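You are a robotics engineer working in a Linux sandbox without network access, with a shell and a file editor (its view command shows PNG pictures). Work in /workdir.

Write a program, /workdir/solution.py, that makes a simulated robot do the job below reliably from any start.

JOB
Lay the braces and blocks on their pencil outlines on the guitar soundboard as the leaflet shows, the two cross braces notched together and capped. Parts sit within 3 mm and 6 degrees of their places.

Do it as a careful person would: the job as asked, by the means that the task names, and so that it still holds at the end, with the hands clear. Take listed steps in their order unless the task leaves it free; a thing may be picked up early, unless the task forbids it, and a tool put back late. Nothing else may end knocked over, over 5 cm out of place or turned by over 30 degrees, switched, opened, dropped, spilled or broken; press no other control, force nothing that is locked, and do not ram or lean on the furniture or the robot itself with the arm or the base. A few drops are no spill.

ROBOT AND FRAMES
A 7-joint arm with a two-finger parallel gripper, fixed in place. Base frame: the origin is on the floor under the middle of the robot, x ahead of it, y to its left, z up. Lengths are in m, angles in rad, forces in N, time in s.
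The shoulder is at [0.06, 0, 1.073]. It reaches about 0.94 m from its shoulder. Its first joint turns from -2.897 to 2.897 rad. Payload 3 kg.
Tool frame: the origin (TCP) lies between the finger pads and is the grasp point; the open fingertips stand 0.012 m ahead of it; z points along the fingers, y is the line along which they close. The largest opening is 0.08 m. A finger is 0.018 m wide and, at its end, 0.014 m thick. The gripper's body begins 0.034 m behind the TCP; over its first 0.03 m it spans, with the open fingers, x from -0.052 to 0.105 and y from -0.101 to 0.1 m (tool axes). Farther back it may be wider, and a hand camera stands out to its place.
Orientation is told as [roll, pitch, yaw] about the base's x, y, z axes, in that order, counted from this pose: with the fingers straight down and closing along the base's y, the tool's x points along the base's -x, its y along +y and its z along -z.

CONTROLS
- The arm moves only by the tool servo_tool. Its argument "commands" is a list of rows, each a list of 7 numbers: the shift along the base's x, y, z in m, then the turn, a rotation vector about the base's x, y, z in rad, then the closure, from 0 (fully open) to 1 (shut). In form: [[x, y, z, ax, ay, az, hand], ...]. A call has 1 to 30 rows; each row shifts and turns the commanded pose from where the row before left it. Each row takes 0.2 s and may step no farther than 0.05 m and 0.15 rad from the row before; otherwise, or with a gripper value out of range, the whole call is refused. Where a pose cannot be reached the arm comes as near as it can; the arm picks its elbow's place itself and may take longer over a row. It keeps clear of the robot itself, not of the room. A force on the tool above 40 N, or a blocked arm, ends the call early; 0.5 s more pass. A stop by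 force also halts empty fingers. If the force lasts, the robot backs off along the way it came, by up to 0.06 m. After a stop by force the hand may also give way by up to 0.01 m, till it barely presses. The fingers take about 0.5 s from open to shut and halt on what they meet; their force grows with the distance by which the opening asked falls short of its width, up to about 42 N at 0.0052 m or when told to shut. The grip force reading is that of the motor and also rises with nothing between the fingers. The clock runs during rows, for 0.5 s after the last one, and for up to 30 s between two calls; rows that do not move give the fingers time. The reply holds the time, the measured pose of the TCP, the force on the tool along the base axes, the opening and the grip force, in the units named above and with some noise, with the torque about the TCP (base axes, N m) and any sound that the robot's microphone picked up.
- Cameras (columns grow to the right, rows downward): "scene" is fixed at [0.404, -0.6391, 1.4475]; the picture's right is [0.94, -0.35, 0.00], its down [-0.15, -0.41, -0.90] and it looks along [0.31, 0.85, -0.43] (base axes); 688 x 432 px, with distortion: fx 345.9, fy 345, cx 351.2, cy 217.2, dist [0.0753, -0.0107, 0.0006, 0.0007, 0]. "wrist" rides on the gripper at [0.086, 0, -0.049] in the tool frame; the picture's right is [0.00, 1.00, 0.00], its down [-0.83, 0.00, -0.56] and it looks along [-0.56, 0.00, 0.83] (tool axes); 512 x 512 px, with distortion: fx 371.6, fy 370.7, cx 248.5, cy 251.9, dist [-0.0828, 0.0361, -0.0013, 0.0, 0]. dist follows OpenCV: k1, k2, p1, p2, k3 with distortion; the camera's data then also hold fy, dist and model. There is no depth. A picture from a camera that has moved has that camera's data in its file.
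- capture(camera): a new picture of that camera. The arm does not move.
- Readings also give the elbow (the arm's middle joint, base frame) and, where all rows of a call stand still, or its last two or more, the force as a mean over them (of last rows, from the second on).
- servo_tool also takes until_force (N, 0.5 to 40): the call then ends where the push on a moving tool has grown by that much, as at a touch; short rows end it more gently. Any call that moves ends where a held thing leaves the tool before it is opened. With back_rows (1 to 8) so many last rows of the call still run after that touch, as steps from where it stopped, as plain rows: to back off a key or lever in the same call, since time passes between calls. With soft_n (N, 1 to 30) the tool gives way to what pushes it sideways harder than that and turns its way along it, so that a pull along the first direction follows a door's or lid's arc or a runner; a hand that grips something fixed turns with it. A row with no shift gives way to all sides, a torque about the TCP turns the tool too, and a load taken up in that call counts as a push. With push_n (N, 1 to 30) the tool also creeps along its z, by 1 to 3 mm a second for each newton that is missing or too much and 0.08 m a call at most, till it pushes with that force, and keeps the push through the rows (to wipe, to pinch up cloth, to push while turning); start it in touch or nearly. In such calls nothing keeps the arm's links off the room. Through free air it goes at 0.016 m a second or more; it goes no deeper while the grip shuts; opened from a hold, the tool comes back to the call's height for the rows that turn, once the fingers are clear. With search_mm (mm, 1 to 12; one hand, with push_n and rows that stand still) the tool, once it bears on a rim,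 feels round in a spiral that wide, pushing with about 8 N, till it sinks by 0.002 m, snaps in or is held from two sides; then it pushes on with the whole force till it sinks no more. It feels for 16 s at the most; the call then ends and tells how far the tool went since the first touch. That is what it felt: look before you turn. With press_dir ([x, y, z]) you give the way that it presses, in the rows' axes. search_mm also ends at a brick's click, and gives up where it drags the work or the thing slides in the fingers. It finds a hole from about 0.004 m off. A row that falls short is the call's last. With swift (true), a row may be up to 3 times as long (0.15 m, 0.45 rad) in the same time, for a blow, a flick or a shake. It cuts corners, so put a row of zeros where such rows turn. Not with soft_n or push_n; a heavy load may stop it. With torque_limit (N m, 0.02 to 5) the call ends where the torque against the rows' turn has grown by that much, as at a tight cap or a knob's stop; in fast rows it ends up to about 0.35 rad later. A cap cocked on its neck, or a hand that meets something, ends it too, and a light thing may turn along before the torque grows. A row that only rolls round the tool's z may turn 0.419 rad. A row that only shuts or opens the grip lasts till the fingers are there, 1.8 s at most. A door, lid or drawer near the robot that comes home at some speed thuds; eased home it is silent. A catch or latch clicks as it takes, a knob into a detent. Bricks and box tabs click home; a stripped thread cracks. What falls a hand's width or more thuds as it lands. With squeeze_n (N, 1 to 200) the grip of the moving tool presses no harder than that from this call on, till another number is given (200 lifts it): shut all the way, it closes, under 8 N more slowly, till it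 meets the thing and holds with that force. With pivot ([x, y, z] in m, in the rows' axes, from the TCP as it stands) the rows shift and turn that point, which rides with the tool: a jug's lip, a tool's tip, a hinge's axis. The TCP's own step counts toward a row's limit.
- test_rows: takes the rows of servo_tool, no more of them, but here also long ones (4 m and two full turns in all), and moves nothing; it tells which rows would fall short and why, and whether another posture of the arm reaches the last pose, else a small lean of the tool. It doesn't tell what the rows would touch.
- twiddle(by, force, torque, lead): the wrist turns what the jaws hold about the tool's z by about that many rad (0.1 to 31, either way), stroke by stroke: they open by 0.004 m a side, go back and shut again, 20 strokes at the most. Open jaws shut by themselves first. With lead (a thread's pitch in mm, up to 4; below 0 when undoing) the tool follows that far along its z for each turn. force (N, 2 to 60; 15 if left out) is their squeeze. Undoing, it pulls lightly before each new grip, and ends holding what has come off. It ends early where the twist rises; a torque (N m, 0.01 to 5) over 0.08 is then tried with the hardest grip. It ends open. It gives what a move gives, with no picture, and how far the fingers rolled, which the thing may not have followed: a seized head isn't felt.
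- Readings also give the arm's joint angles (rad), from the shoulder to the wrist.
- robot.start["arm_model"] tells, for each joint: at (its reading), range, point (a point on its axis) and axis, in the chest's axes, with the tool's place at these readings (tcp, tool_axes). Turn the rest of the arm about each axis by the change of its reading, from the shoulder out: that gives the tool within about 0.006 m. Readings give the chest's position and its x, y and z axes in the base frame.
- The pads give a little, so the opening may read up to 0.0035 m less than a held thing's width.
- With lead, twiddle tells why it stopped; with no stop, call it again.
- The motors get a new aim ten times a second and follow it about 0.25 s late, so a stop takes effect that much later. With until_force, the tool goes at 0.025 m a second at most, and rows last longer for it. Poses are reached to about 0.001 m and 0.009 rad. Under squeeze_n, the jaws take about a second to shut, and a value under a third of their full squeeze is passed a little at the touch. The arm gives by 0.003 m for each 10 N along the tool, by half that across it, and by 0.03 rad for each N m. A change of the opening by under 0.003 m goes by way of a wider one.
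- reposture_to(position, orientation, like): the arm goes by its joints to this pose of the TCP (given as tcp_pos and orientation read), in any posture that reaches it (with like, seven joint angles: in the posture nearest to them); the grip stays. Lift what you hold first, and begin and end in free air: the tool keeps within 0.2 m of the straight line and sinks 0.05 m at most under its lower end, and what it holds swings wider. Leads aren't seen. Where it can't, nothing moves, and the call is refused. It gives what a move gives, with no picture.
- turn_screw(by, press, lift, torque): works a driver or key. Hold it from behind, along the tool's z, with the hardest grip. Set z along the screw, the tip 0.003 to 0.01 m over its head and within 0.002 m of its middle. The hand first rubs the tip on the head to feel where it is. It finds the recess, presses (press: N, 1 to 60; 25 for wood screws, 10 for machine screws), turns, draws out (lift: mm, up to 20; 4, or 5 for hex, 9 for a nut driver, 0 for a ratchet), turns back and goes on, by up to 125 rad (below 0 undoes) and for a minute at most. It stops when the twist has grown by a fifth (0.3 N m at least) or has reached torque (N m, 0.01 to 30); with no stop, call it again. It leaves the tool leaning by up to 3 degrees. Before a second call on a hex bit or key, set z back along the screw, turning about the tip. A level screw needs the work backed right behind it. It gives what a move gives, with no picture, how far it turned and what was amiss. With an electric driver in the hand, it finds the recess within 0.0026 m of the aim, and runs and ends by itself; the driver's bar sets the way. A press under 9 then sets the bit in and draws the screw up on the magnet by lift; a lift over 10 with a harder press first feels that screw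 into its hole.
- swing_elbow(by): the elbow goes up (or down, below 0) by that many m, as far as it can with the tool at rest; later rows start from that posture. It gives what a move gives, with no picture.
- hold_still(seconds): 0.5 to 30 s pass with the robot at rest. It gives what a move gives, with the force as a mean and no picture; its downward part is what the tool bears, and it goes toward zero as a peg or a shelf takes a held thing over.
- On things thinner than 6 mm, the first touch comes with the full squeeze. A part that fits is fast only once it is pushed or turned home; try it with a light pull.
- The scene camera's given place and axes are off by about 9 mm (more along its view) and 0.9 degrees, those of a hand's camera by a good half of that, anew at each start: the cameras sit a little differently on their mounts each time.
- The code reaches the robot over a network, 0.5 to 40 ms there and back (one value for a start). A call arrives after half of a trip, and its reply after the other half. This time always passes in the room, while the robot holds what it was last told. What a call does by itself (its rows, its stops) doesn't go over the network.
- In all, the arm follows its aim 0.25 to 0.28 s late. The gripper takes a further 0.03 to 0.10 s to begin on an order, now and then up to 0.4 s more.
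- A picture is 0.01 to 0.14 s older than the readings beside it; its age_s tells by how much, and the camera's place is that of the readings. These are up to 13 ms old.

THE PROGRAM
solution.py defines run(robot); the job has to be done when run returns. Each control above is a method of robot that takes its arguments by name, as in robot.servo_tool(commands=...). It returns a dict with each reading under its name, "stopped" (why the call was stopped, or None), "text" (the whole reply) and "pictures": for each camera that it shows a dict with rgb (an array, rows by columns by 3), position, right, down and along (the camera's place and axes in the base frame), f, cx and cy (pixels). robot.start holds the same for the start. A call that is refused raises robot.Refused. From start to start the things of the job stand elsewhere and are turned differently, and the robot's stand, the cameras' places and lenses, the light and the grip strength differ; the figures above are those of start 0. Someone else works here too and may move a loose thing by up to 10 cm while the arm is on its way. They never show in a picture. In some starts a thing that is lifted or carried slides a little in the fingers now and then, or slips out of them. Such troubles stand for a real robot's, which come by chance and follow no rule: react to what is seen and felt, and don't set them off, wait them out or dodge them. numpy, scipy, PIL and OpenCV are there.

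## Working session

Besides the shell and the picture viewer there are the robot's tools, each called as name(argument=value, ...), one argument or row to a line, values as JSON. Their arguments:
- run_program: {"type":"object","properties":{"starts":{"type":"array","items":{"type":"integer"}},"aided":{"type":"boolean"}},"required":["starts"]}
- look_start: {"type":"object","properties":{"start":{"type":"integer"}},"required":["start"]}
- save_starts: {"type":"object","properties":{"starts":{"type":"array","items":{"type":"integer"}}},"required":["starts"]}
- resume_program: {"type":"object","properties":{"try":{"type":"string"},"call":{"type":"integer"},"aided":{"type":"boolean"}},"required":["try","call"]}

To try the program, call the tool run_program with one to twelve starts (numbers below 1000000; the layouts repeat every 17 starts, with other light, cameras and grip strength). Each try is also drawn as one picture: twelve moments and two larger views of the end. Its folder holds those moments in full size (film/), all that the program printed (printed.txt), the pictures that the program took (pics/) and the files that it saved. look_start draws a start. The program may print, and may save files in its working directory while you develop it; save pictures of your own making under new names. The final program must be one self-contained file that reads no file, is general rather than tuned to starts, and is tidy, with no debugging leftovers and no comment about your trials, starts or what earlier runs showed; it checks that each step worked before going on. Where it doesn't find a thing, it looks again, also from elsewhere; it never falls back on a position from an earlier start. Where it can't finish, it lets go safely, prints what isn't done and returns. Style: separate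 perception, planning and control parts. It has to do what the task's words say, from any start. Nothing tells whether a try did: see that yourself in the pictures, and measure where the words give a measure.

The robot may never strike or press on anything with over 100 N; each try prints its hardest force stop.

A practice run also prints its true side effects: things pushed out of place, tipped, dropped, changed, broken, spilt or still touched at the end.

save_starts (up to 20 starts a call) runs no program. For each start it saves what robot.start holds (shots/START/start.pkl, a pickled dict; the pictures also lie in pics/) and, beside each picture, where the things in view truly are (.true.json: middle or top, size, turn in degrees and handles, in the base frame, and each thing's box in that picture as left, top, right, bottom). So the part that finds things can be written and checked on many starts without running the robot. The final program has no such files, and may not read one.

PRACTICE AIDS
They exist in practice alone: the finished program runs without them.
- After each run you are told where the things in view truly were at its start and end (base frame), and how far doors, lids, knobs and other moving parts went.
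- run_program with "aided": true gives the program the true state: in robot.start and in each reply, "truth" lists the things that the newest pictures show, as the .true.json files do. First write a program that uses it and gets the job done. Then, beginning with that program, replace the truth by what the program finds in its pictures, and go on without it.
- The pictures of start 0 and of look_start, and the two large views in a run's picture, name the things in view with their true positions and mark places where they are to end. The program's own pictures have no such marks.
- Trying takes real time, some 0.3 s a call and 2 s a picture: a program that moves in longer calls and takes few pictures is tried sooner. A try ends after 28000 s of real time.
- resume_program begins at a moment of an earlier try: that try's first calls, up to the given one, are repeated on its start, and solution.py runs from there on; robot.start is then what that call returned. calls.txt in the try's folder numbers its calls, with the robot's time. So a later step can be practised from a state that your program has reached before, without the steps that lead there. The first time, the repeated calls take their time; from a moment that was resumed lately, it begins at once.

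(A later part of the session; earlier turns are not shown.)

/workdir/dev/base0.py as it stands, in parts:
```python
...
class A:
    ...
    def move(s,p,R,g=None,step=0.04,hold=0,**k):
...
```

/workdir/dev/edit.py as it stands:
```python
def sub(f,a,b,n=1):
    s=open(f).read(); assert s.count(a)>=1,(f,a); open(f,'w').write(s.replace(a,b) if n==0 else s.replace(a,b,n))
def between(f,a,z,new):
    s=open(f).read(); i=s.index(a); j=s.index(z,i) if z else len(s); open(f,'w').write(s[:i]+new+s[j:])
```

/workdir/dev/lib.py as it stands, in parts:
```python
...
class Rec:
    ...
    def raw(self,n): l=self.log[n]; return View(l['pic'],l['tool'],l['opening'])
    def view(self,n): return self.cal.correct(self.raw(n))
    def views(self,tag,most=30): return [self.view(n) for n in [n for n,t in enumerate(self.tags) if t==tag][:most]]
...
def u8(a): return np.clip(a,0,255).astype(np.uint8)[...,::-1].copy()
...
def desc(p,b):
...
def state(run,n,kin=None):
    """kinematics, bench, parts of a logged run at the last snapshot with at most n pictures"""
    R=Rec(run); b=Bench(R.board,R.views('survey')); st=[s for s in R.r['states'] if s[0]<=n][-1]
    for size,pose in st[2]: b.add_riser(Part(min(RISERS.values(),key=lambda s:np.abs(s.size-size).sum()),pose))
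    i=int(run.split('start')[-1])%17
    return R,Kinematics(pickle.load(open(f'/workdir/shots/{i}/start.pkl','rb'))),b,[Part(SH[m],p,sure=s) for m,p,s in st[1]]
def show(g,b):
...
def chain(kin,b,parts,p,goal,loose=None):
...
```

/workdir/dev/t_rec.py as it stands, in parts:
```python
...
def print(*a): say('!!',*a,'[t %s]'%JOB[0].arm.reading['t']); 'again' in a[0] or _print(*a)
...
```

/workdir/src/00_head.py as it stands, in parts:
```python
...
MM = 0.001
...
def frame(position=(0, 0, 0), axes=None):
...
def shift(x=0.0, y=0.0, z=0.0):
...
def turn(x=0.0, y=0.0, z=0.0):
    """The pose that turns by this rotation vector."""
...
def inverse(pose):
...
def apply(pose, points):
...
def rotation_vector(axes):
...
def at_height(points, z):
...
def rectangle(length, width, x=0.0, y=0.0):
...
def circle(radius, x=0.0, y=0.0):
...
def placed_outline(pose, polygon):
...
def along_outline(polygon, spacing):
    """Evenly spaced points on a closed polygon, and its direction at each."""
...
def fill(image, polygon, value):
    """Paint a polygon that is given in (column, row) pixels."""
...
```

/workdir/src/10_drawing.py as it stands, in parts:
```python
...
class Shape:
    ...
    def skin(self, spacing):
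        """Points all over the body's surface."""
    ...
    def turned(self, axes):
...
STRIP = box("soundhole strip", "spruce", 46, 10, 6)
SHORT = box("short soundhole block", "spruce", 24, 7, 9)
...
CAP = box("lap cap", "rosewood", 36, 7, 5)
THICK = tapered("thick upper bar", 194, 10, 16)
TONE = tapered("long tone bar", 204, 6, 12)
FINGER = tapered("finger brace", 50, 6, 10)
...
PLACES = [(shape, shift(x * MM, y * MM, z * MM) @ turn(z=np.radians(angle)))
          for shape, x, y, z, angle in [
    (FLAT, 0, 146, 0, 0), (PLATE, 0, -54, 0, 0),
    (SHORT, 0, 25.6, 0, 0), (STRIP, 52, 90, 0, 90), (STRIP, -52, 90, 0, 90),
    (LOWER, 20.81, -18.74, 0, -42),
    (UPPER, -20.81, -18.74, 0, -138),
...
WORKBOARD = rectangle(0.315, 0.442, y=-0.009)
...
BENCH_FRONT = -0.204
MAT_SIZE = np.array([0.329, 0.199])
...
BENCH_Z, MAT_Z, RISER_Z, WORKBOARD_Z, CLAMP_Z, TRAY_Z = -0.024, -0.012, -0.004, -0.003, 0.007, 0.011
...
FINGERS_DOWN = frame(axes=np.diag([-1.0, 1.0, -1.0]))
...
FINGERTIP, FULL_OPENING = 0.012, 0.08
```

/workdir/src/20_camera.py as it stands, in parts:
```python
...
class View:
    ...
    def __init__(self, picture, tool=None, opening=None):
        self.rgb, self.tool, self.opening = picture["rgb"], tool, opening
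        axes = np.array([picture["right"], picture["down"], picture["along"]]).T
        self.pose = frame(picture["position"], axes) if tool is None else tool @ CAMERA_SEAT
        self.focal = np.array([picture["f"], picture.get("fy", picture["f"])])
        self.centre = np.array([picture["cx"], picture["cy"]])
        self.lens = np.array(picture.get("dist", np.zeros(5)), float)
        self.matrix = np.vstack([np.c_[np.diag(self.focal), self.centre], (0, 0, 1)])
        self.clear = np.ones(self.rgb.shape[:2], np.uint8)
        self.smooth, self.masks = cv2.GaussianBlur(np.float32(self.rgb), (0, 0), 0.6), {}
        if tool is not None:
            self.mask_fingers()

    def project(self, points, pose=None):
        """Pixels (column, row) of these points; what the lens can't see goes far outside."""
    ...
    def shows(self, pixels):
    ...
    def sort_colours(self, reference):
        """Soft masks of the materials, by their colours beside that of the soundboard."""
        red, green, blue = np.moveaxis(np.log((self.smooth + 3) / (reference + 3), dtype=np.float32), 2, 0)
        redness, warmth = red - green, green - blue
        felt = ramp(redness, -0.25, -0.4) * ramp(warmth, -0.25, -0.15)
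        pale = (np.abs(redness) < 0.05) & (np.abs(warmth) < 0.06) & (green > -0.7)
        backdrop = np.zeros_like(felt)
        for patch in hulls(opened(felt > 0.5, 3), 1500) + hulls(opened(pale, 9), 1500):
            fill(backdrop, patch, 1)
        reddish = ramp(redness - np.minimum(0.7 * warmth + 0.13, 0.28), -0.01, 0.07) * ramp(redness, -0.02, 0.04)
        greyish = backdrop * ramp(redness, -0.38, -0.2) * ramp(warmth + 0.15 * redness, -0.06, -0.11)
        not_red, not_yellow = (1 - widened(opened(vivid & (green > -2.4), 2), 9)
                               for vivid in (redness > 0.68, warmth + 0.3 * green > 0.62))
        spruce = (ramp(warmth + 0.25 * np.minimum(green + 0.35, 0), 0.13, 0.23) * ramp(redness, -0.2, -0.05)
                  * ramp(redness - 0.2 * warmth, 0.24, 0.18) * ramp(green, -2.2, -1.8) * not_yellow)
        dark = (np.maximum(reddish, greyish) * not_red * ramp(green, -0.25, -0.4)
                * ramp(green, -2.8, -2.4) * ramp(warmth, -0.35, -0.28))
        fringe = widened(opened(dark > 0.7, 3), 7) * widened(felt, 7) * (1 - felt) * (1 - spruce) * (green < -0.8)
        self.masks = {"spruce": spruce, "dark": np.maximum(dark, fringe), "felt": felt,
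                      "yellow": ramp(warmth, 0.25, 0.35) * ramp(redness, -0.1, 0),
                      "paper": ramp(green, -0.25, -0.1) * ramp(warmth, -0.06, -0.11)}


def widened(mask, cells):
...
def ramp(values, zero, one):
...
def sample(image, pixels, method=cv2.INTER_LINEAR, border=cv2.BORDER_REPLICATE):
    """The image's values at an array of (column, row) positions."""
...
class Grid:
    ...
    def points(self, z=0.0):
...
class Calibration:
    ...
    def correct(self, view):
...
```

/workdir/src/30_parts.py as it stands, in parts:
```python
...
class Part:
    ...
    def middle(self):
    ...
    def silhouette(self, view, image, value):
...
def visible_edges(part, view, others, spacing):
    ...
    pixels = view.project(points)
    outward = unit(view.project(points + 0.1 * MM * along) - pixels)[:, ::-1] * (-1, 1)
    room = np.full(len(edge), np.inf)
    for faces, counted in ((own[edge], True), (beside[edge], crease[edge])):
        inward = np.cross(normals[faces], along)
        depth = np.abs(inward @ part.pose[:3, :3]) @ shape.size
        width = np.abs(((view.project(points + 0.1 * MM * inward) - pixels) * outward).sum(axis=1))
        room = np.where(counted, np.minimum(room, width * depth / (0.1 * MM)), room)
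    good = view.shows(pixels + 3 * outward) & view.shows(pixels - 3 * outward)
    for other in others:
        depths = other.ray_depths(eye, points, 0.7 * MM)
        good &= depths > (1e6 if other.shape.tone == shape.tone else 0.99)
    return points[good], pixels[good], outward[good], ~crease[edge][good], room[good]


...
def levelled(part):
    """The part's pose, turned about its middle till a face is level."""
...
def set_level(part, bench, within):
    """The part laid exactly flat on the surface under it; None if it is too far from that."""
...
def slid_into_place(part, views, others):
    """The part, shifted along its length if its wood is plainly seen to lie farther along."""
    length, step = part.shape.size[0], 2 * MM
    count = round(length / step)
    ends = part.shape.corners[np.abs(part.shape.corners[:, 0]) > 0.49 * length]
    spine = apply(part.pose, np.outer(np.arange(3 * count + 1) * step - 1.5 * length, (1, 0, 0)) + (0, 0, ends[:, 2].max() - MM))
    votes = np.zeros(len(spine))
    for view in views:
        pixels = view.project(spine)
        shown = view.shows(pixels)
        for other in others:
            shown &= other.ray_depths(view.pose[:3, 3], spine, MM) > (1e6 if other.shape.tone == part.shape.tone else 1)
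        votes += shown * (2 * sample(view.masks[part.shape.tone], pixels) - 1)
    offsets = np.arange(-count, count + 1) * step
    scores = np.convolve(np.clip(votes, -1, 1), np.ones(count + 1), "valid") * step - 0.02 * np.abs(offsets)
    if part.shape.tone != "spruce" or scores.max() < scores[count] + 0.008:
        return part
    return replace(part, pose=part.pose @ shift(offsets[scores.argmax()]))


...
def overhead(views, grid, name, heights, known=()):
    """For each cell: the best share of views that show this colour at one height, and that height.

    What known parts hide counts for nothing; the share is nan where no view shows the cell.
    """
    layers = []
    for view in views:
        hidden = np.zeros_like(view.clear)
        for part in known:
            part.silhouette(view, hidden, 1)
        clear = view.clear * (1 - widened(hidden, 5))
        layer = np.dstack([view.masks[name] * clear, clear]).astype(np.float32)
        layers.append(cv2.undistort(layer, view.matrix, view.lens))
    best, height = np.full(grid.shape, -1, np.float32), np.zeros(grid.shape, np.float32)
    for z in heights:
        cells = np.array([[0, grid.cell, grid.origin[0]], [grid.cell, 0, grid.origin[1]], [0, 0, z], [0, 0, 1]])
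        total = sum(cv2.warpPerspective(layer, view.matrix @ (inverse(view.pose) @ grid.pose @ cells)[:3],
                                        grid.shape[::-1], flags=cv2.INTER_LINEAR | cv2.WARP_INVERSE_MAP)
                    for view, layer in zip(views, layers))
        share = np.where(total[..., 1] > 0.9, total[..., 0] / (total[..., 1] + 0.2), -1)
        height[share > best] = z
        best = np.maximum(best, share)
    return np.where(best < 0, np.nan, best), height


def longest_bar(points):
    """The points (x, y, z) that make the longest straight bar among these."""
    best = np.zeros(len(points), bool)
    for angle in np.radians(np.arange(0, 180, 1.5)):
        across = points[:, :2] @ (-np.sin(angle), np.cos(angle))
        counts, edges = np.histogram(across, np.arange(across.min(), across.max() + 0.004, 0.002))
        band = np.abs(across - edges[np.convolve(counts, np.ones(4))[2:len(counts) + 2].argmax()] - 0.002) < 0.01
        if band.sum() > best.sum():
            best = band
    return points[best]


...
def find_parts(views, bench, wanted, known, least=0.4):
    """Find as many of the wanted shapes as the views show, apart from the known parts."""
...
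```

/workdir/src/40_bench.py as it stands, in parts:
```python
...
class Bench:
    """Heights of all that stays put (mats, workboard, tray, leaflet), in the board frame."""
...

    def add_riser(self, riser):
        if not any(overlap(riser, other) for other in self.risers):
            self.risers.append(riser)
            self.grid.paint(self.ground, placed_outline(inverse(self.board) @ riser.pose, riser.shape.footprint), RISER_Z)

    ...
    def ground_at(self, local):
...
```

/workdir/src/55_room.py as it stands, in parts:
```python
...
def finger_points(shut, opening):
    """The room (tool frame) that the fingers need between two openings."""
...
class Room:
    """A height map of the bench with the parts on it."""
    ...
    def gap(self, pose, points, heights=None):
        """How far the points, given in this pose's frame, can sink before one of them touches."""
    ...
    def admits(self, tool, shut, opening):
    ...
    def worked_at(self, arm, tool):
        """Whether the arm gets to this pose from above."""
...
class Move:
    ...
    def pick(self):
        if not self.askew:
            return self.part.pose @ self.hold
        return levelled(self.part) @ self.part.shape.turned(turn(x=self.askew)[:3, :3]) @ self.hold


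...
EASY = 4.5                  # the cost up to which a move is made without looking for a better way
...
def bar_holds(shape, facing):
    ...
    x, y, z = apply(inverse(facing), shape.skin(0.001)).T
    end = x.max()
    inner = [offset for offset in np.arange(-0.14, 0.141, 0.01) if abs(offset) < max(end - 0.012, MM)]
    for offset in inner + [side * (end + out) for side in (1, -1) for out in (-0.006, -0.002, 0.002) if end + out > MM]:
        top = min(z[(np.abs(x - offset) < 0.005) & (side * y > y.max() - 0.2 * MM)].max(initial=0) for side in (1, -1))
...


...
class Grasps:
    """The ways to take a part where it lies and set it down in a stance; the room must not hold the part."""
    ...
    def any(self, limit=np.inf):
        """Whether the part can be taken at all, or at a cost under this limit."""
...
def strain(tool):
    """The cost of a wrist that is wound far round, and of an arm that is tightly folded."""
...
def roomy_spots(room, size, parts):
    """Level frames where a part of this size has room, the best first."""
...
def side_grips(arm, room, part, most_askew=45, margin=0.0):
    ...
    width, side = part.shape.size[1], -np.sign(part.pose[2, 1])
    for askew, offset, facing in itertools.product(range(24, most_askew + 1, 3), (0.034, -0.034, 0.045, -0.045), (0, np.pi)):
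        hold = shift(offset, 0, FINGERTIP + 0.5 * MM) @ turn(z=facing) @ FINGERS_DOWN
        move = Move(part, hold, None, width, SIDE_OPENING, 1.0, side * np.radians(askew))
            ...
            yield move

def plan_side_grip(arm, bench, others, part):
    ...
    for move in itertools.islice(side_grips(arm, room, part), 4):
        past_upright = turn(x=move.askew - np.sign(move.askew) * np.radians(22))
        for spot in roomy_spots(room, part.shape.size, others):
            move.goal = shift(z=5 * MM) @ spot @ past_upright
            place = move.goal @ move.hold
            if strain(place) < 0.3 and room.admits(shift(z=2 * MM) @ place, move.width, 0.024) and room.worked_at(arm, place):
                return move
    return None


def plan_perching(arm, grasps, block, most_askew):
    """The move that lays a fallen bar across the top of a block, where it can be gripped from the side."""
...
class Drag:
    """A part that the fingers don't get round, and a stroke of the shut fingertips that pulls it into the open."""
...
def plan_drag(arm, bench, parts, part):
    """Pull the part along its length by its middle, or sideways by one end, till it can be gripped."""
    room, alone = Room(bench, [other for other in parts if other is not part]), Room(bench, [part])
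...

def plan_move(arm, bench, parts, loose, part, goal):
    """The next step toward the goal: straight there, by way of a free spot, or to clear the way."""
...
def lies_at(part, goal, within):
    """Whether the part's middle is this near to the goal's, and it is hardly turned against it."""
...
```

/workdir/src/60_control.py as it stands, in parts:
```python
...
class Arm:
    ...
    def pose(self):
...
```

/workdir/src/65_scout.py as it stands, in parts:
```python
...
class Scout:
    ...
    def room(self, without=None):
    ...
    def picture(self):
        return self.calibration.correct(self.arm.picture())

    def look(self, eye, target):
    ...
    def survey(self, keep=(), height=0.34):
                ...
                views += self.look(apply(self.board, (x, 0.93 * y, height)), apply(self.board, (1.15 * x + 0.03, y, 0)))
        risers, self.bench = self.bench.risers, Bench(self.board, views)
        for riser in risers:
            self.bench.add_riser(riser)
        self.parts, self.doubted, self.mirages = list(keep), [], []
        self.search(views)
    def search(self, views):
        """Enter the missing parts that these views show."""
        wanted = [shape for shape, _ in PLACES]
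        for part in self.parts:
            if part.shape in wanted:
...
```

```bash
cd /workdir; for s in 7 24; do echo == $s; grep -v "feel False" runs/016_start$s/log.txt | tail -n +9 | cut -c1-170; done
```

```text
== 7
PLACE 9 long tone bar
  examined long tone bar [  11.5 -115.1    6. ] yaw 167.6 tilt 0.0 fit 0.69 err [0.1 0.3 0.2] 0 t 178.4 pic 33
PLACE 10 long tone bar
  examined long tone bar [-191.1 -349.4  -21. ] yaw 95.6 tilt 90.0 fit 0.60 err [-0.1  0.4  0.2] 90 t 195.9 pic 36
  examined neck block [  -4.  -508.9    4. ] yaw -114.6 tilt 0.0 fit 0.61 err [0.1 0.4 0.2] 0 t 238.6 pic 39
  take neck block [ 0.  0. 45.] lean 0/0 open 0.040 cost 0.2 to [ -88. -382.  -12.]
  held w 27.5 f 19.5 [ 0.1  0.  45.2]
    in hand hover neck block [-0.4 -0.3 -0.2] tilt 0 w 27.5
   feel True [ 0.02 -0.28  6.2 ] [-0.11  0.    0.  ] [0.0, 0.3, 0.3]
PLACE 10 long tone bar
  examined long tone bar [-191.4 -349.5  -21. ] yaw 95.6 tilt 90.0 fit 0.58 err [-0.2  0.1  0.2] 90 t 306.3 pic 44
  examined neck block [ -87.8 -382.6   16. ] yaw -135.0 tilt 0.0 fit 0.50 err [-0.5 -0.2  0.2] 0 t 323.9 pic 47
  take long tone bar [ 40. -10.   6.] lean 0/0 open 0.024 cost 2.8 to [ -86. -377.   47.]
  held w 11.1 f 18.8 [-39.7   6.    9.2]
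    in hand hover long tone bar [-0.5  0.2 -0.2] tilt 90 w 11.1
   feel True [1.28 0.2  5.8 ] [-0.2   0.03  0.17] [0.8, 0.0, 0.4]
   feel True [-0.32  0.5   5.9 ] [ 0.31  0.02 -0.23] [0.3, 0.7, 0.1]
PLACE 10 long tone bar
  examined long tone bar [ -87.8 -382.    46.5] yaw 159.6 tilt 92.8 fit 0.79 err [ 0.1  0.2 -0.3] 90 t 371.9 pic 52
  take long tone bar [45.   0.  12.5] lean 93/14 open 0.050 cost 1.0 to [  62. -338.   -7.]
  held w 5.5 f 17.5 [-45.    0.   12.5]
    in hand hover long tone bar [  0.5   0.3 -12.1] tilt 21 w 5.5
   feel True [-0.06 -0.31  4.79] [-0.07 -0.07  0.14] [0.5, 0.4, 1.4]
PLACE 10 long tone bar
  examined long tone bar [  63.5 -336.4   -6. ] yaw -178.0 tilt 0.1 fit 0.75 err [0.1 0.3 0.2] 0 t 422.7 pic 57
  take long tone bar [-0.   0.  13.9] lean 0/0 open 0.018 cost 0.1 to [ -17. -148.    0.]
  held w 5.2 f 17.4 [-0.1  0.  13.5]
    in hand hover long tone bar [-0.3 -0.3 -0. ] tilt 0 w 5.2
   feel True [ 0.34 -0.36  6.01] [ 0.11 -0.2   0.13] [0.1, 0.0, -0.2]
PLACE 10 long tone bar
  examined long tone bar [ -17.1 -148.6    5.3] yaw 165.0 tilt 0.2 fit 0.74 err [-0.5 -0.5 -0.5] 0 t 469.6 pic 62
review changed []
!! Not laid: wide flat brace, bridge plate, short soundhole block, soundhole strip, soundhole strip, lower cross brace, upper cross brace, lap cap, thick upper bar, finge
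== 24
  examined long tone bar [  10.8 -115.     6. ] yaw 167.8 tilt 0.0 fit 0.68 err [-0.4  0.1 -0.2] 0 t 181.7 pic 33
PLACE 10 long tone bar
  examined long tone bar [-191.7 -349.4  -21. ] yaw 95.5 tilt 90.0 fit 0.65 err [-0.1  0.1 -0.2] 90 t 197.8 pic 36
  examined neck block [  -4.8 -508.9    4. ] yaw -114.8 tilt 0.0 fit 0.64 err [-0.1  0.4 -0.2] 0 t 240.8 pic 39
  take neck block [ 0.  0. 45.] lean 0/0 open 0.040 cost 0.2 to [ -88. -383.  -12.]
  held w 27.8 f 17.7 [-0.1  0.  45.5]
    in hand hover neck block [-0.1 -0.2 -0.1] tilt 0 w 27.8
   feel True [-0.06 -0.15  5.9 ] [-0.11 -0.11 -0.07] [-0.8, 0.4, 0.5]
PLACE 10 long tone bar
  examined long tone bar [-191.7 -349.1  -21. ] yaw 95.5 tilt 90.0 fit 0.67 err [-0.3  0.3 -0.2] 90 t 306.7 pic 44
  examined neck block [ -88.1 -382.7   16. ] yaw -134.9 tilt 0.0 fit 0.46 err [-0.2 -0.3 -0.2] 0 t 324.8 pic 47
  take long tone bar [ 40. -10.   6.] lean 0/0 open 0.024 cost 2.8 to [ -86. -377.   47.]
  held w 10.7 f 18.8 [-40.2   6.    9.5]
    in hand hover long tone bar [-0.4 -0.5  0.5] tilt 90 w 10.7
   feel True [0.68 0.22 6.1 ] [-0.08 -0.1   0.16] [0.2, 0.2, -0.3]
PLACE 10 long tone bar
  examined long tone bar [ -87.7 -382.6   46.7] yaw 160.1 tilt 93.1 fit 0.76 err [-0.   0.2 -0.5] 90 t 370.0 pic 52
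  take long tone bar [34.   0.  12.5] lean 93/14 open 0.050 cost 1.0 to [  62. -337.   -7.]
  held w 5.5 f 23.4 [-34.    0.   12.5]
    in hand hover long tone bar [  5.8  -0.3 -12.2] tilt 31 w 5.5
   feel True [ 0.02  0.4  21.96] [-0.07  0.1   0.06] [0.5, 0.1, -0.2]
   feel True [-0.08  0.7  32.46] [-0.15  0.18  0.06] [1.3, 0.7, 0.2]
PLACE 10 long tone bar
  examined long tone bar [  63.9 -330.6   -6. ] yaw -171.6 tilt 0.1 fit 0.65 err [-0.5  0.1 -0.2] 0 t 418.6 pic 57
  take long tone bar [-0.   0.  13.9] lean 0/0 open 0.018 cost 0.1 to [ -17. -148.    0.]
  held w 5.5 f 23.0 [-0.3  0.  14.1]
    in hand hover long tone bar [-0.1  0.  -0.2] tilt 0 w 5.5
   feel True [0.69 0.21 5.71] [ 0.04  0.16 -0.06] [-0.2, 0.0, 0.6]
PLACE 10 long tone bar
  examined long tone bar [ -16.2 -148.4    6. ] yaw 164.9 tilt 0.0 fit 0.73 err [ 0.   0.3 -0.2] 0 t 463.6 pic 62
review changed []
!! Not laid: wide flat brace, bridge plate, short soundhole block, soundhole strip, soundhole strip, lower cross brace, upper cross brace, lap cap, thick upper bar, finge
```

```bash
cd /workdir && cat > /tmp/e.py <<'EOF'
exec(open('/workdir/dev/edit.py').read())
f='src/55_room.py'
sub(f,'''        if not self.askew:
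            return self.part.pose @ self.hold
        return levelled(self.part) @ self.part.shape.turned(turn(x=self.askew)[:3, :3]) @ self.hold
''','''        """The tool's pose at the grip; from the side it is a little high, so that the part rolls clear of its support."""
        if not self.askew:
            return self.part.pose @ self.hold
        rolled = levelled(self.part) @ self.part.shape.turned(turn(x=self.askew)[:3, :3])
        return rolled @ shift(y=-np.sign(self.askew) * 0.38 * self.part.shape.size[2]) @ self.hold
''')
sub(f,"(0.034, -0.034, 0.045, -0.045), (0, np.pi)):\n        hold = shift(offset, 0, FINGERTIP + 0.5 * MM)","(0.045, -0.045, 0.034, -0.034), (0, np.pi)):\n        hold = shift(offset, 0, FINGERTIP + 0.5 * MM)")
between(f,"        past_upright = turn(x=move.askew","def plan_perching",'''        for spot in roomy_spots(room, part.shape.size, others):
            move.goal = shift(z=3 * MM) @ spot @ turn(x=np.sign(move.askew) * np.radians(8))
            place = move.goal @ move.hold
            if strain(place) < 0.3 and room.admits(shift(z=2 * MM) @ place, move.width, 0.024) and room.worked_at(arm, place):
                return move
    return None


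''')
EOF
python3 /tmp/e.py; cat > /tmp/a.py <<'EOF'
exec(open('/workdir/dev/lib.py').read())
R,kin,b,parts=state('runs/016_start7',53)
p=max((q for q in parts if q.shape is TONE),key=lambda q:q.middle[2]); print(desc(p,b))
g=plan_move(kin,b,parts,parts,p,b.board@PLACES[10][1]); print(show(g,b)); print(apply(inverse(g.pick),p.middle), g.pick[:3,:3])
import re
R=Rec('runs/013_start9'); print(R.tags[80:95])
t=[t for t in R.log[86]['truth'] if 'cap' in t['name']]; print(t)
ims=[]
for n in range(85,90):
    v=R.view(n); c=apply(R.board,np.array([-61,224,-22])*1e-3); px=v.project(c); x,y=np.clip(px.astype(int),50,461)
    a=cv2.resize(u8(v.rgb[y-50:y+50,x-50:x+50]*2.0),(320,320),interpolation=cv2.INTER_CUBIC); m=cv2.resize((v.masks['dark'][y-50:y+50,x-50:x+50]*255).astype(np.uint8),(320,320))
    ims.append(np.vstack([a,cv2.cvtColor(m,cv2.COLOR_GRAY2BGR)]))
cv2.imwrite('v/a.png',np.hstack(ims))
EOF
python3 /tmp/a.py
```

```text
long tone bar [ -87.8 -382.    46.5] up [-0.   -1.   -0.05]
long tone bar ->  [-59.2 351.7  -3.1] up [0.   0.14 0.99] hold [45.   0.  12.5] lean 93/8 w 6/50 cost 1.0 askew 36
[-0.045 -0.005  0.006] [[-0.91  -0.244 -0.336]
 [-0.415  0.535  0.736]
 [-0.     0.809 -0.588]]
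['close78', 'close81', 'close81', 'close81', 'take84', 'near85', 'near85', 'near85', 'near85', 'near85', 'close90', 'close90', 'close90', 'near93', 'near93']
[{'name': 'rosewood lap cap', 'centre': [0.221, 0.521, 0.742], 'size': [0.036, 0.007, 0.005], 'yaw': 42.0, 'tilt': 180, 'foot_top_z': [0.74, 0.745]}]
```

View /workdir/v/a.png

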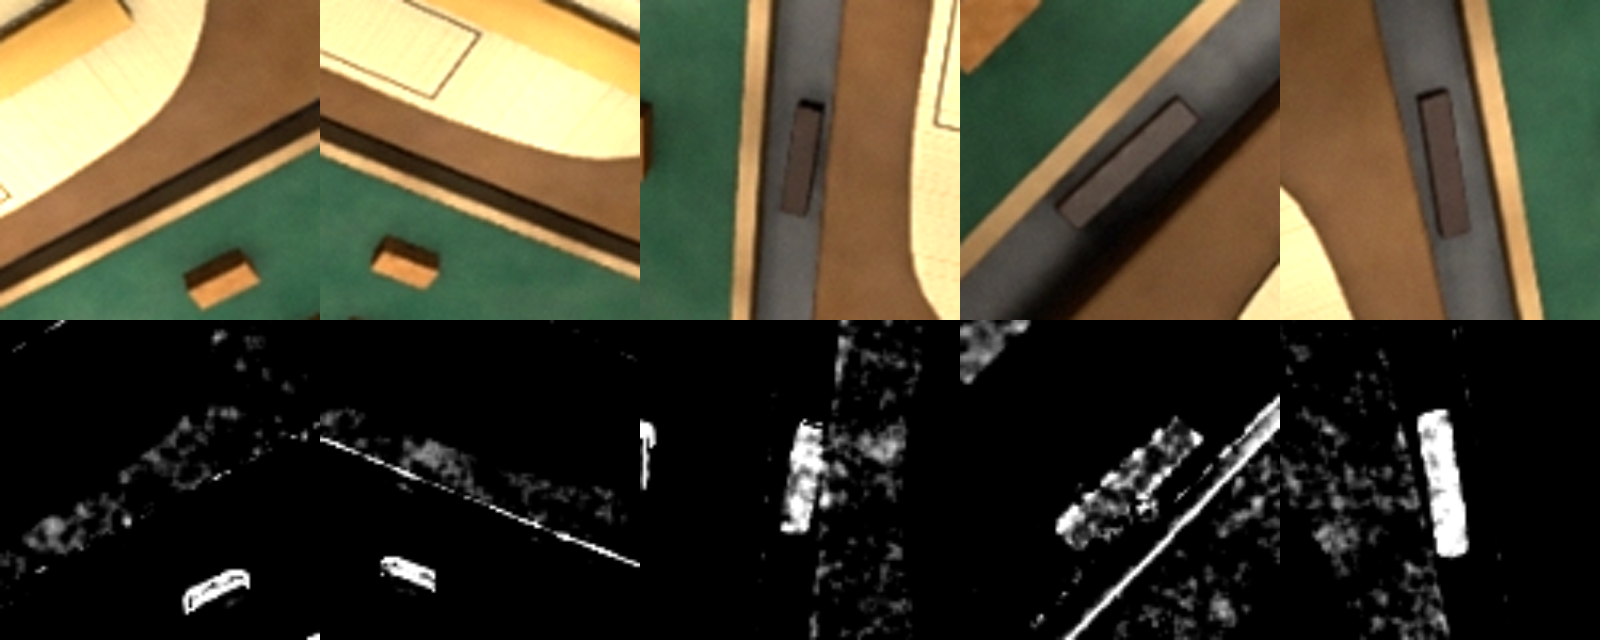

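```bash
cd /workdir && cat > /tmp/e.py <<'EOF'
exec(open('/workdir/dev/edit.py').read())
f='src/20_camera.py'
sub(f,"        self.clear = np.ones(self.rgb.shape[:2], np.uint8)\n","""        self.clear = np.ones(self.rgb.shape[:2], np.uint8)
        self.relief = np.zeros(self.rgb.shape[:2], np.float32)      # nothing lower than this shows in a pixel
""")
f='src/30_parts.py'
sub(f,"""    good = view.shows(pixels + 3 * outward) & view.shows(pixels - 3 * outward)
""","""    good = (view.shows(pixels + 3 * outward) & view.shows(pixels - 3 * outward)
            & (sample(view.relief, pixels, cv2.INTER_NEAREST) < points[:, 2]))
""")
sub(f,"""        shown = view.shows(pixels)
""","""        shown = view.shows(pixels) & (sample(view.relief, pixels, cv2.INTER_NEAREST) < spine[:, 2])
""")
between(f,"    What known parts hide counts for nothing;","def longest_bar",'''    What the bench or known parts hide counts for nothing; the share is nan where no view shows the cell.
    """
    totals = np.zeros((len(heights), *grid.shape, 2), np.float32)
    for view in views:
        hidden = np.zeros_like(view.clear)
        for part in known:
            part.silhouette(view, hidden, 1)
        clear = view.clear * (1 - widened(hidden, 5))
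        layer = np.dstack([view.masks[name] * clear, clear, view.relief]).astype(np.float32)
        layer = cv2.undistort(layer, view.matrix, view.lens)
        for total, z in zip(totals, heights):
            cells = np.array([[0, grid.cell, grid.origin[0]], [grid.cell, 0, grid.origin[1]], [0, 0, z], [0, 0, 1]])
            total += cv2.warpPerspective(layer[..., :2] * (layer[..., 2:] < grid.pose[2, 3] + z),
                                         view.matrix @ (inverse(view.pose) @ grid.pose @ cells)[:3],
                                         grid.shape[::-1], flags=cv2.INTER_LINEAR | cv2.WARP_INVERSE_MAP)
    shares = np.where(totals[..., 1] > 0.9, totals[..., 0] / (totals[..., 1] + 0.2), -1)
    best = shares.max(axis=0)
    return np.where(best < 0, np.nan, best), np.array(heights)[shares.argmax(axis=0)]


''')
f='src/40_bench.py'
sub(f,"""    def add_riser(self, riser):""","""    def mark_relief(self, view):
        \"\"\"Tell the view where the mats and the workboard hide what lies beside them.\"\"\"
        slabs = [(placed_outline(mat, rectangle(*MAT_SIZE)), MAT_Z) for mat in self.mats] + [(WORKBOARD, WORKBOARD_Z)]
        for outline, z in slabs:
            pixels = view.project(apply(self.board, at_height(along_outline(outline, 0.004)[0], z)))
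            fill(view.relief, pixels, self.board[2, 3] + z - 4 * MM)

    def add_riser(self, riser):""")
f='src/65_scout.py'
sub(f,'''        wanted = [shape for shape, _ in PLACES]
''','''        wanted = [shape for shape, _ in PLACES]
''')
sub(f,'''        return self.calibration.correct(self.arm.picture())
''','''        view = self.calibration.correct(self.arm.picture())
        self.bench.mark_relief(view)
        return view
''')
sub(f,'''        risers, self.bench = self.bench.risers, Bench(self.board, views)
''','''        risers, self.bench = self.bench.risers, Bench(self.board, views)
        for view in views:
            self.bench.mark_relief(view)
''')
f='src/40_bench.py'
sub(f,"""        for outline, z in slabs:
""","""        view.relief[:] = 0
        for outline, z in slabs:
""")
f='dev/lib.py'
sub(f,"    def view(self,n): return self.cal.correct(self.raw(n))","""    bench=None
    def view(self,n):
        v=self.cal.correct(self.raw(n))
        if self.bench: self.bench.mark_relief(v)
        return v""")
sub(f,"b=Bench(R.board,R.views('survey'));","R.bench=b=Bench(R.board,R.views('survey'));")
EOF
python3 /tmp/e.py; cat > /tmp/a.py <<'EOF'
exec(open('/workdir/dev/lib.py').read())
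R,kin,b,parts=state('runs/013_start9',85)
vs=R.views('near85'); known=[p for p in parts if p.shape is not CAP]
t=time.time(); f=find_parts(vs,b,[CAP],known); print([(desc(p,b),p.fit) for p in f],time.time()-t)
g=b.search_grid
sh,h=overhead(vs,g,'dark',np.arange(-0.021,0.018,0.003),known)
c,r=g.pixels(np.array([-61,224])*1e-3).astype(int)
print(sh[r-14:r+15:2,c-5:c+6].round(2))
ims=[cv2.resize(np.uint8(np.clip(u8(v.rgb)*1.0+(np.clip(v.relief-0.73,0,1)*5000)[...,None]*(1,0,0),0,255)),(320,320)) for v in vs]
cv2.imwrite('v/a.png',np.hstack(ims))
EOF
python3 /tmp/a.py
```

```text
[] 6.004653215408325
[[0.22 0.33 0.34 0.24 0.21 0.2  0.16 0.15 0.1  0.12 0.05]
 [0.24 0.3  0.34 0.3  0.33 0.33 0.3  0.23 0.13 0.17 0.1 ]
 [0.26 0.34 0.34 0.33 0.57 0.59 0.7  0.8  0.54 0.12 0.1 ]
 [0.23 0.3  0.34 0.31 0.66 0.6  0.65 0.65 0.53 0.19 0.19]
 [0.24 0.34 0.33 0.66 0.6  0.65 0.69 0.65 0.27 0.19 0.2 ]
 [0.33 0.33 0.3  0.56 0.6  0.72 0.73 0.79 0.42 0.14 0.24]
 [0.31 0.36 0.35 0.66 0.69 0.66 0.62 0.48 0.14 0.11 0.21]
 [0.42 0.45 0.6  0.65 0.61 0.7  0.72 0.7  0.29 0.15 0.28]
 [0.34 0.37 0.65 0.78 0.65 0.65 0.59 0.45 0.12 0.16 0.22]
 [0.36 0.39 0.46 0.79 0.79 0.59 0.69 0.75 0.15 0.12 0.22]
 [0.32 0.41 0.53 0.85 0.67 0.62 0.67 0.75 0.18 0.17 0.19]
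 [0.33 0.39 0.63 0.74 0.71 0.73 0.8  0.6  0.16 0.16 0.18]
 [0.3  0.31 0.54 0.73 0.65 0.71 0.61 0.35 0.14 0.19 0.27]
 [0.31 0.3  0.34 0.7  0.67 0.64 0.66 0.23 0.05 0.15 0.25]
 [0.34 0.34 0.29 0.24 0.26 0.23 0.18 0.09 0.14 0.28 0.22]]
```

View /workdir/v/a.png

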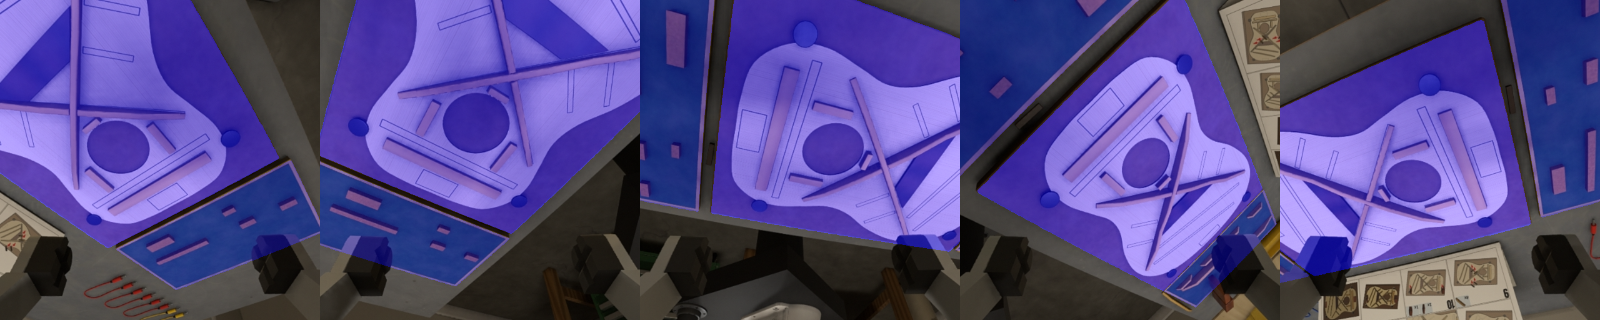

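```bash
cd /workdir && cat > /tmp/a.py <<'EOF'
exec(open('/workdir/dev/lib.py').read())
def col(v,ref,pts):
    px=v.project(pts); px=px[v.shows(px)]
    if len(px)<3: return None
    r,g,b=np.log((sample(v.smooth,px)+3)/(ref+3)).T
    return np.c_[r-g,g-b,g]
R=Rec('runs/013_start9')
for n in (87,88,89):
    v=R.view(n); c=apply(R.board,np.array([[-61+k,224,-19] for k in range(-12,13,2)])*1e-3); x=col(v,R.cal.colour,c); print('cap',np.median(x,0),x.std(0))
for run in sorted(glob.glob('runs/013_start*')):
    R=Rec(run); xs=[]
    for n in [n for n,t in enumerate(R.tags) if t=='survey']:
        v=R.raw(n); v.pose=v.tool@R.cal.seat
        pts=apply(R.board,np.array([(x,y,-24) for x in (-195,-185) for y in range(-500,500,10)]+[(x,y,-24) for x in range(-150,150,10) for y in (224,-242,-520)])*1e-3)
        x=col(v,R.cal.colour,pts)
        if x is not None: xs.append(x[(x[:,1]<-0.1)&(x[:,0]>-0.3)])
    x=np.vstack(xs); print(run,len(x),'red',np.percentile(x[:,0],[5,50,90,97]),'warm',np.percentile(x[:,1],[5,50,95]),'g',np.percentile(x[:,2],[5,50,95]))
EOF
python3 /tmp/a.py
```

```text
cap [ 0.09  -0.141 -1.376] [0.015 0.012 0.016]
cap [ 0.018 -0.184 -1.11 ] [0.01  0.013 0.048]
cap [ 0.101 -0.174 -1.264] [0.007 0.008 0.014]
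runs/013_start0 1064 red [-0.099 -0.085 -0.07  -0.046] warm [-0.249 -0.234 -0.208] g [-1.021 -0.588 -0.303]
runs/013_start1 1136 red [-0.093 -0.078 -0.06  -0.052] warm [-0.261 -0.245 -0.222] g [-0.953 -0.615 -0.38 ]
runs/013_start11 1040 red [-0.093 -0.079 -0.066 -0.04 ] warm [-0.271 -0.256 -0.229] g [-0.921 -0.627 -0.362]
runs/013_start13 1029 red [-0.093 -0.08  -0.07  -0.063] warm [-0.249 -0.238 -0.217] g [-0.923 -0.576 -0.187]
runs/013_start15 1038 red [-0.107 -0.094 -0.083 -0.074] warm [-0.278 -0.262 -0.24 ] g [-0.919 -0.583 -0.309]
runs/013_start2 1114 red [-0.099 -0.084 -0.073 -0.066] warm [-0.28  -0.26  -0.238] g [-0.981 -0.685 -0.366]
runs/013_start3 1040 red [-0.094 -0.078 -0.062 -0.055] warm [-0.263 -0.247 -0.224] g [-0.881 -0.592 -0.347]
runs/013_start5 1189 red [-0.105 -0.092 -0.074 -0.06 ] warm [-0.286 -0.269 -0.244] g [-0.975 -0.565 -0.283]
runs/013_start6 1006 red [-0.103 -0.089 -0.074 -0.063] warm [-0.282 -0.263 -0.235] g [-0.979 -0.66  -0.347]
runs/013_start7 957 red [-0.105 -0.088 -0.076 -0.064] warm [-0.278 -0.262 -0.236] g [-0.933 -0.589 -0.33 ]
runs/013_start8 1038 red [-0.094 -0.08  -0.064 -0.038] warm [-0.266 -0.247 -0.215] g [-0.884 -0.57  -0.342]
runs/013_start9 1078 red [-0.105 -0.089 -0.073 -0.063] warm [-0.267 -0.246 -0.218] g [-0.919 -0.615 -0.373]
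```

```bash
cd /workdir && cat > /tmp/e.py <<'EOF'
exec(open('/workdir/dev/edit.py').read())
f='src/20_camera.py'
sub(f,"        greyish = backdrop","""        glossy = cv2.morphologyEx(ramp(redness, -0.04, 0) * ramp(warmth, -0.1, -0.14), cv2.MORPH_OPEN, np.ones((3, 3)))
        greyish = backdrop""")
sub(f,"dark = (np.maximum(reddish, greyish) * not_red","dark = (np.max([reddish, glossy, greyish], axis=0) * not_red")
EOF
python3 /tmp/e.py; cat dev/det.py; ls rec runs; cat > /tmp/a.py <<'EOF'
exec(open('/workdir/dev/lib.py').read())
R,kin,b,parts=state('runs/013_start9',85)
vs=R.views('near85'); known=[p for p in parts if p.shape is not CAP]
t=time.time(); f=find_parts(vs,b,[CAP],known); print([(desc(p,b),p.fit) for p in f],time.time()-t)
parts=known+f
if f:
    f[0].pose=(set_level(f[0],b,0.004) or f[0]).pose
    chain(kin,b,parts,f[0],b.board@PLACES[7][1],loose=f)
EOF
python3 /tmp/a.py
```

```text
exec(open('dev/lib.py').read())
def report(parts,truth,verbose=False):
    used=set()
    for t in truth:
        s=NAMES[t['name']]; c=np.array(t['centre'])
        if not parts: print('   MISSING',t['name']); continue
        p=min(parts,key=lambda p:np.linalg.norm(p.middle-c)); d=(p.middle-c)*1e3; used.add(p)
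        tilt=np.degrees(np.arccos(np.clip(p.pose[2,2],-1,1)))
        yaw=np.degrees(np.arctan2(p.pose[1,0],p.pose[0,0]))-t['yaw']-(90 if s in(PLATE,NECK,TAIL) else 0)
        per=360 if s in(LOWER,UPPER,PLATE) else 180; yaw=(yaw+per/2)%per-per/2
        bad=p.shape is not s or np.abs(d).max()>2.5 or abs(tilt-t['tilt'])>4 or abs(yaw)>4 
        if bad or verbose: print('  ','BAD' if bad else '   ',t['name'],'->',p.shape.name,d.round(1),'tilt',round(tilt,1),t['tilt'],'yaw',round(yaw,1),'fit %.2f seen %.1f'%(p.fit,p.seen))
    for p in parts:
        if p not in used and p.shape is not FINGER: print('   extra',p.shape.name,p.middle,'fit %.2f'%p.fit)
if __name__=='__main__':
  for i in sys.argv[2:]:
    R=Rec(i); vs=R.views('survey',18); t=time.time()
    b=Bench(R.board,vs); t1=time.time()
    parts=find_parts(vs,b,[s for s,_ in PLACES],[])
    print(i,len(parts),'t %.1f %.1f'%(t1-t,time.time()-t1),[(m[:2,3].round(3),float(np.degrees(rotation_vector(m))[2].round(1))) for m in b.mats],flush=True)
    report(parts,R.truth,sys.argv[1]=='v'); print('   fits',' '.join('%s %.2f'%(p.shape.name[:3],p.fit) for p in parts)); pickle.dump([(p.shape.name,p.pose) for p in parts],open(f'rec/{i}.parts','wb')); del R,vs
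rec:
0.pkl
1.pkl
1.png
1.scene
10.pkl
10.png
10.scene
102.pkl
102.png
102.scene
103.pkl
103.png
103.scene
109.pkl
109.png
109.scene
11.pkl
12.pkl
12.png
12.scene
13.pkl
13.png
13.scene
14.pkl
14.png
14.scene
15.pkl
16.pkl
16.png
16.scene
17.pkl
17.png
17.scene
2.pkl
21.pkl
21.png
21.scene
23.pkl
23.png
23.scene
24.pkl
24.png
24.scene
28.pkl
28.png
28.scene
3.pkl
32.pkl
32.png
32.scene
4.pkl
5.pkl
5.png
5.scene
6.pkl
7.pkl
8.pkl
8.png
8.scene
9.pkl

runs:
002_start1
003_start4
004_start4
005_start4
006_start0
006_start7
007_start0
007_start1
007_start2
007_start3
007_start4
007_start5
007_start6
007_start7
007_start8
008_start10
008_start11
008_start12
008_start13
008_start14
008_start15
008_start16
008_start9
009_start4
010_start17
010_start21
010_start23
010_start24
010_start28
010_start32
011_start2
011_start3
011_start9
012_start6
013_start0
013_start1
013_start11
013_start13
013_start15
013_start2
013_start3
013_start5
013_start6
013_start7
013_start8
013_start9
014_start1
014_start14
014_start7
015_start1
015_start18
015_start24
015_start7
016_start24
016_start7
[('lap cap [-59.9 224.  -21.7] up [-0. -0.  1.]', np.float64(0.746743184526563))] 1.5842764377593994
    None 2.6s
```

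```bash
cd /workdir && cat > /tmp/e.py <<'EOF'
exec(open('/workdir/dev/edit.py').read())
f='src/55_room.py'
between(f,"    \"\"\"Pull the part along its length by its middle","def plan_move(",'''    """Pull the part till it can be gripped: sideways by one end, along its length, or along the workboard's end."""
    room, alone = Room(bench, [other for other in parts if other is not part]), Room(bench, [part])
    level, size = part.level, part.shape.size
    core = (part.shape.skin(0.003) - part.shape.middle) * (1 - 3 * MM / size) + part.shape.middle
    grips = [level @ shift(end * (size[0] / 2 - 0.002)) @ turn(z=np.pi / 2) for end in (1, -1)]
    grips += [level, frame(part.middle, bench.board[:3, :3])]
    for distance, side, grip in itertools.product((0.012, 0.02, 0.035, 0.055, 0.09, 0.13, 0.17, 0.21, 0.25), (1, -1), grips):
        motions = [shift(*side * way * grip[:3, 0]) for way in np.linspace(0, distance, 12)]
        moved = Part(part.shape, motions[-1] @ part.pose)
        if (apply(room.to_board, moved.middle)[0] < BENCH_FRONT + 0.012
                or min(room.gap(motion @ part.pose, core) for motion in motions) < -MM):
            continue
        tools = (grip @ shift(*aside) @ turn(z=quarter * np.pi / 2) @ FINGERS_DOWN for quarter in range(4)
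                 for aside in [(0, 0), *circle(0.002)[::8], *circle(0.004)[::8], *circle(0.006)[::8], *circle(0.008)[::8]])
        starts = (shift(z=-alone.gap(tool, finger_points(0, 0))) @ tool for tool in tools)
        start = next((start for start in starts if all(room.admits(motion @ start, 0, 0.002) for motion in motions)
                      and room.worked_at(arm, start) and room.worked_at(arm, motions[-1] @ start)), None)
        if start is not None and Grasps(arm, room, moved, part.stance).any(EASY):
            return Drag(part, start, motions[-1] @ start, moved.pose)
    return None


''')
sub(f,"for out in (-0.006, -0.002, 0.002) if end + out > MM]:","for out in (-0.006, -0.002, 0.002, 0.004) if end + out > MM]:")
EOF
python3 /tmp/e.py; cat > /tmp/a.py <<'EOF'
exec(open('/workdir/dev/lib.py').read())
R,kin,b,parts=state('runs/013_start9',85)
vs=R.views('near85'); known=[p for p in parts if p.shape is not CAP]
f=find_parts(vs,b,[CAP],known); parts=known+f
f[0].pose=(set_level(f[0],b,0.004) or f[0]).pose
print([ (placed_outline(m,rectangle(*MAT_SIZE))*1e3).round().tolist() for m in b.mats], np.degrees(rotation_vector(inverse(b.board)@f[0].level)))
chain(kin,b,parts,f[0],b.board@PLACES[7][1],loose=f)
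for shape,n,st,x,y,yaw in [(FINGER,11,1,30,-241,20),(SHORT,2,0,-50,-241,45),(TONE,9,0,0,-238,1),(THICK,8,1,20,-241,0),(STRIP,3,1,-60,340,30),(CAP,7,1,-60,340,100),(FINGER,12,1,60,-130,40),(FINGER,12,3,60,-130,40),(SHORT,2,1,60,-130,40),(SHORT,2,3,60,-130,40)]:
    z=float(b.ground_at(np.array([x,y])*1e-3))
    p=Part(shape,b.board@shift(x*1e-3,y*1e-3,z)@turn(z=np.radians(yaw))@shape.stances[min(st,len(shape.stances)-1)])
    ps=[q for q in known if not (q.shape is shape and lies_at(q,b.board@PLACES[n][1],0.01))]+[p]
    print(desc(p,b),len(shape.stances)); chain(kin,b,ps,p,b.board@PLACES[n][1],loose=[q for q in ps if q is p or abs(apply(inverse(b.board),q.middle)[1])>0.22])
EOF
python3 /tmp/a.py
```

```text
[[[-171.0, 234.0], [158.0, 232.0], [160.0, 431.0], [-169.0, 433.0]], [[-162.0, -452.0], [167.0, -452.0], [167.0, -253.0], [-162.0, -253.0]]] [  0.      0.    176.936]
    DRAG lap cap [-59.9 224.  -21.5] up [-0. -0.  1.] at [-59.9 222.   -7. ] to [-189.9  222.    -7. ] 2.9s
    lap cap ->  [ 0.   0.  17.5] up [0. 0. 1.] hold [-0.   0.  14.2] lean 0/0 w 7/19 cost 0.9 0.2s
finger brace [  30. -241.  -21.] up [0. 1. 0.] 4
    None 2.4s
short soundhole block [ -50.  -241.   -19.5] up [0. 0. 1.] 3
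    None 8.8s
long tone bar [   0. -238.  -18.] up [0. 0. 1.] 4
    DRAG long tone bar [   0. -238.  -18.] up [0. 0. 1.] at [   0. -242.   -0.] to [-130. -242.   -0.] 14.8s
    long tone bar ->  [  11.  -114.9    6. ] up [0. 0. 1.] hold [-50.    0.   13.9] lean 0/0 w 6/18 cost 3.4 0.6s
thick upper bar [  20. -241.  -19.] up [0. 1. 0.] 4
    DRAG thick upper bar [  20. -241.  -19.] up [0. 1. 0.] at [  20. -241.   -2.] to [-150. -241.   -2.] 4.4s
    thick upper bar ->  [ -91.3 -499.    37. ] up [0. 1. 0.] hold [-30.    8.5   8. ] lean 0/0 w 16/28 cost 2.0 0.5s
    thick upper bar ->  [-65.1 406.8  -1.1] up [ 0.   -0.14  0.99] hold [45.   0.  12.5] lean 90/8 w 10/50 cost 1.0 askew -36 0.7s
    thick upper bar ->  [  0. 123.   8.] up [0. 0. 1.] hold [-0.   0.  19.5] lean 0/0 w 10/22 cost 1.0 1.3s
soundhole strip [-60. 340.  -7.] up [0. 1. 0.] 2
    soundhole strip ->  [-125.1  411.5   -6.4] up [ 0.    0.66 -0.75] hold [-0.  11.3  0.1] lean 40/9 w 46/58 cost 7.1 11.9s
    soundhole strip ->  [52. 90.  3.] up [ 0.  0. -1.] hold [ 0.   0.  -8.2] lean 3/0 w 10/22 cost 0.8 0.4s
lap cap [-60.  340.   -8.5] up [0. 1. 0.] 2
    lap cap ->  [-125.1  408.2   -8.5] up [0. 1. 0.] hold [0.  9.5 2.5] lean 0/0 w 5/17 cost 0.2 8.3s
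    lap cap ->  [-125.1  410.5   -7.9] up [ 0.    0.62 -0.79] hold [-0.  12.6 -0.7] lean 44/8 w 36/48 cost 7.5 5.6s
    lap cap ->  [ 0.   0.  17.5] up [ 0.  0. -1.] hold [ 0.   0.  -9.2] lean 3/0 w 7/19 cost 1.0 0.2s
Still running in the background as job /tmp/bash_jobs.1000/c14c172b6e4a (pid 6065).
```

```bash
cat /tmp/bash_jobs.1000/c14c172b6e4a/stdout | tail -n +18; ps aux | grep python | head
```

```text
    soundhole strip ->  [52. 90.  3.] up [ 0.  0. -1.] hold [ 0.   0.  -8.2] lean 3/0 w 10/22 cost 0.8 0.4s
lap cap [-60.  340.   -8.5] up [0. 1. 0.] 2
    lap cap ->  [-125.1  408.2   -8.5] up [0. 1. 0.] hold [0.  9.5 2.5] lean 0/0 w 5/17 cost 0.2 8.3s
    lap cap ->  [-125.1  410.5   -7.9] up [ 0.    0.62 -0.79] hold [-0.  12.6 -0.7] lean 44/8 w 36/48 cost 7.5 5.6s
    lap cap ->  [ 0.   0.  17.5] up [ 0.  0. -1.] hold [ 0.   0.  -9.2] lean 3/0 w 7/19 cost 1.0 0.2s
agent     6093  0.0  0.0   4320  2644 ?        S    00:54   0:00 grep python
```

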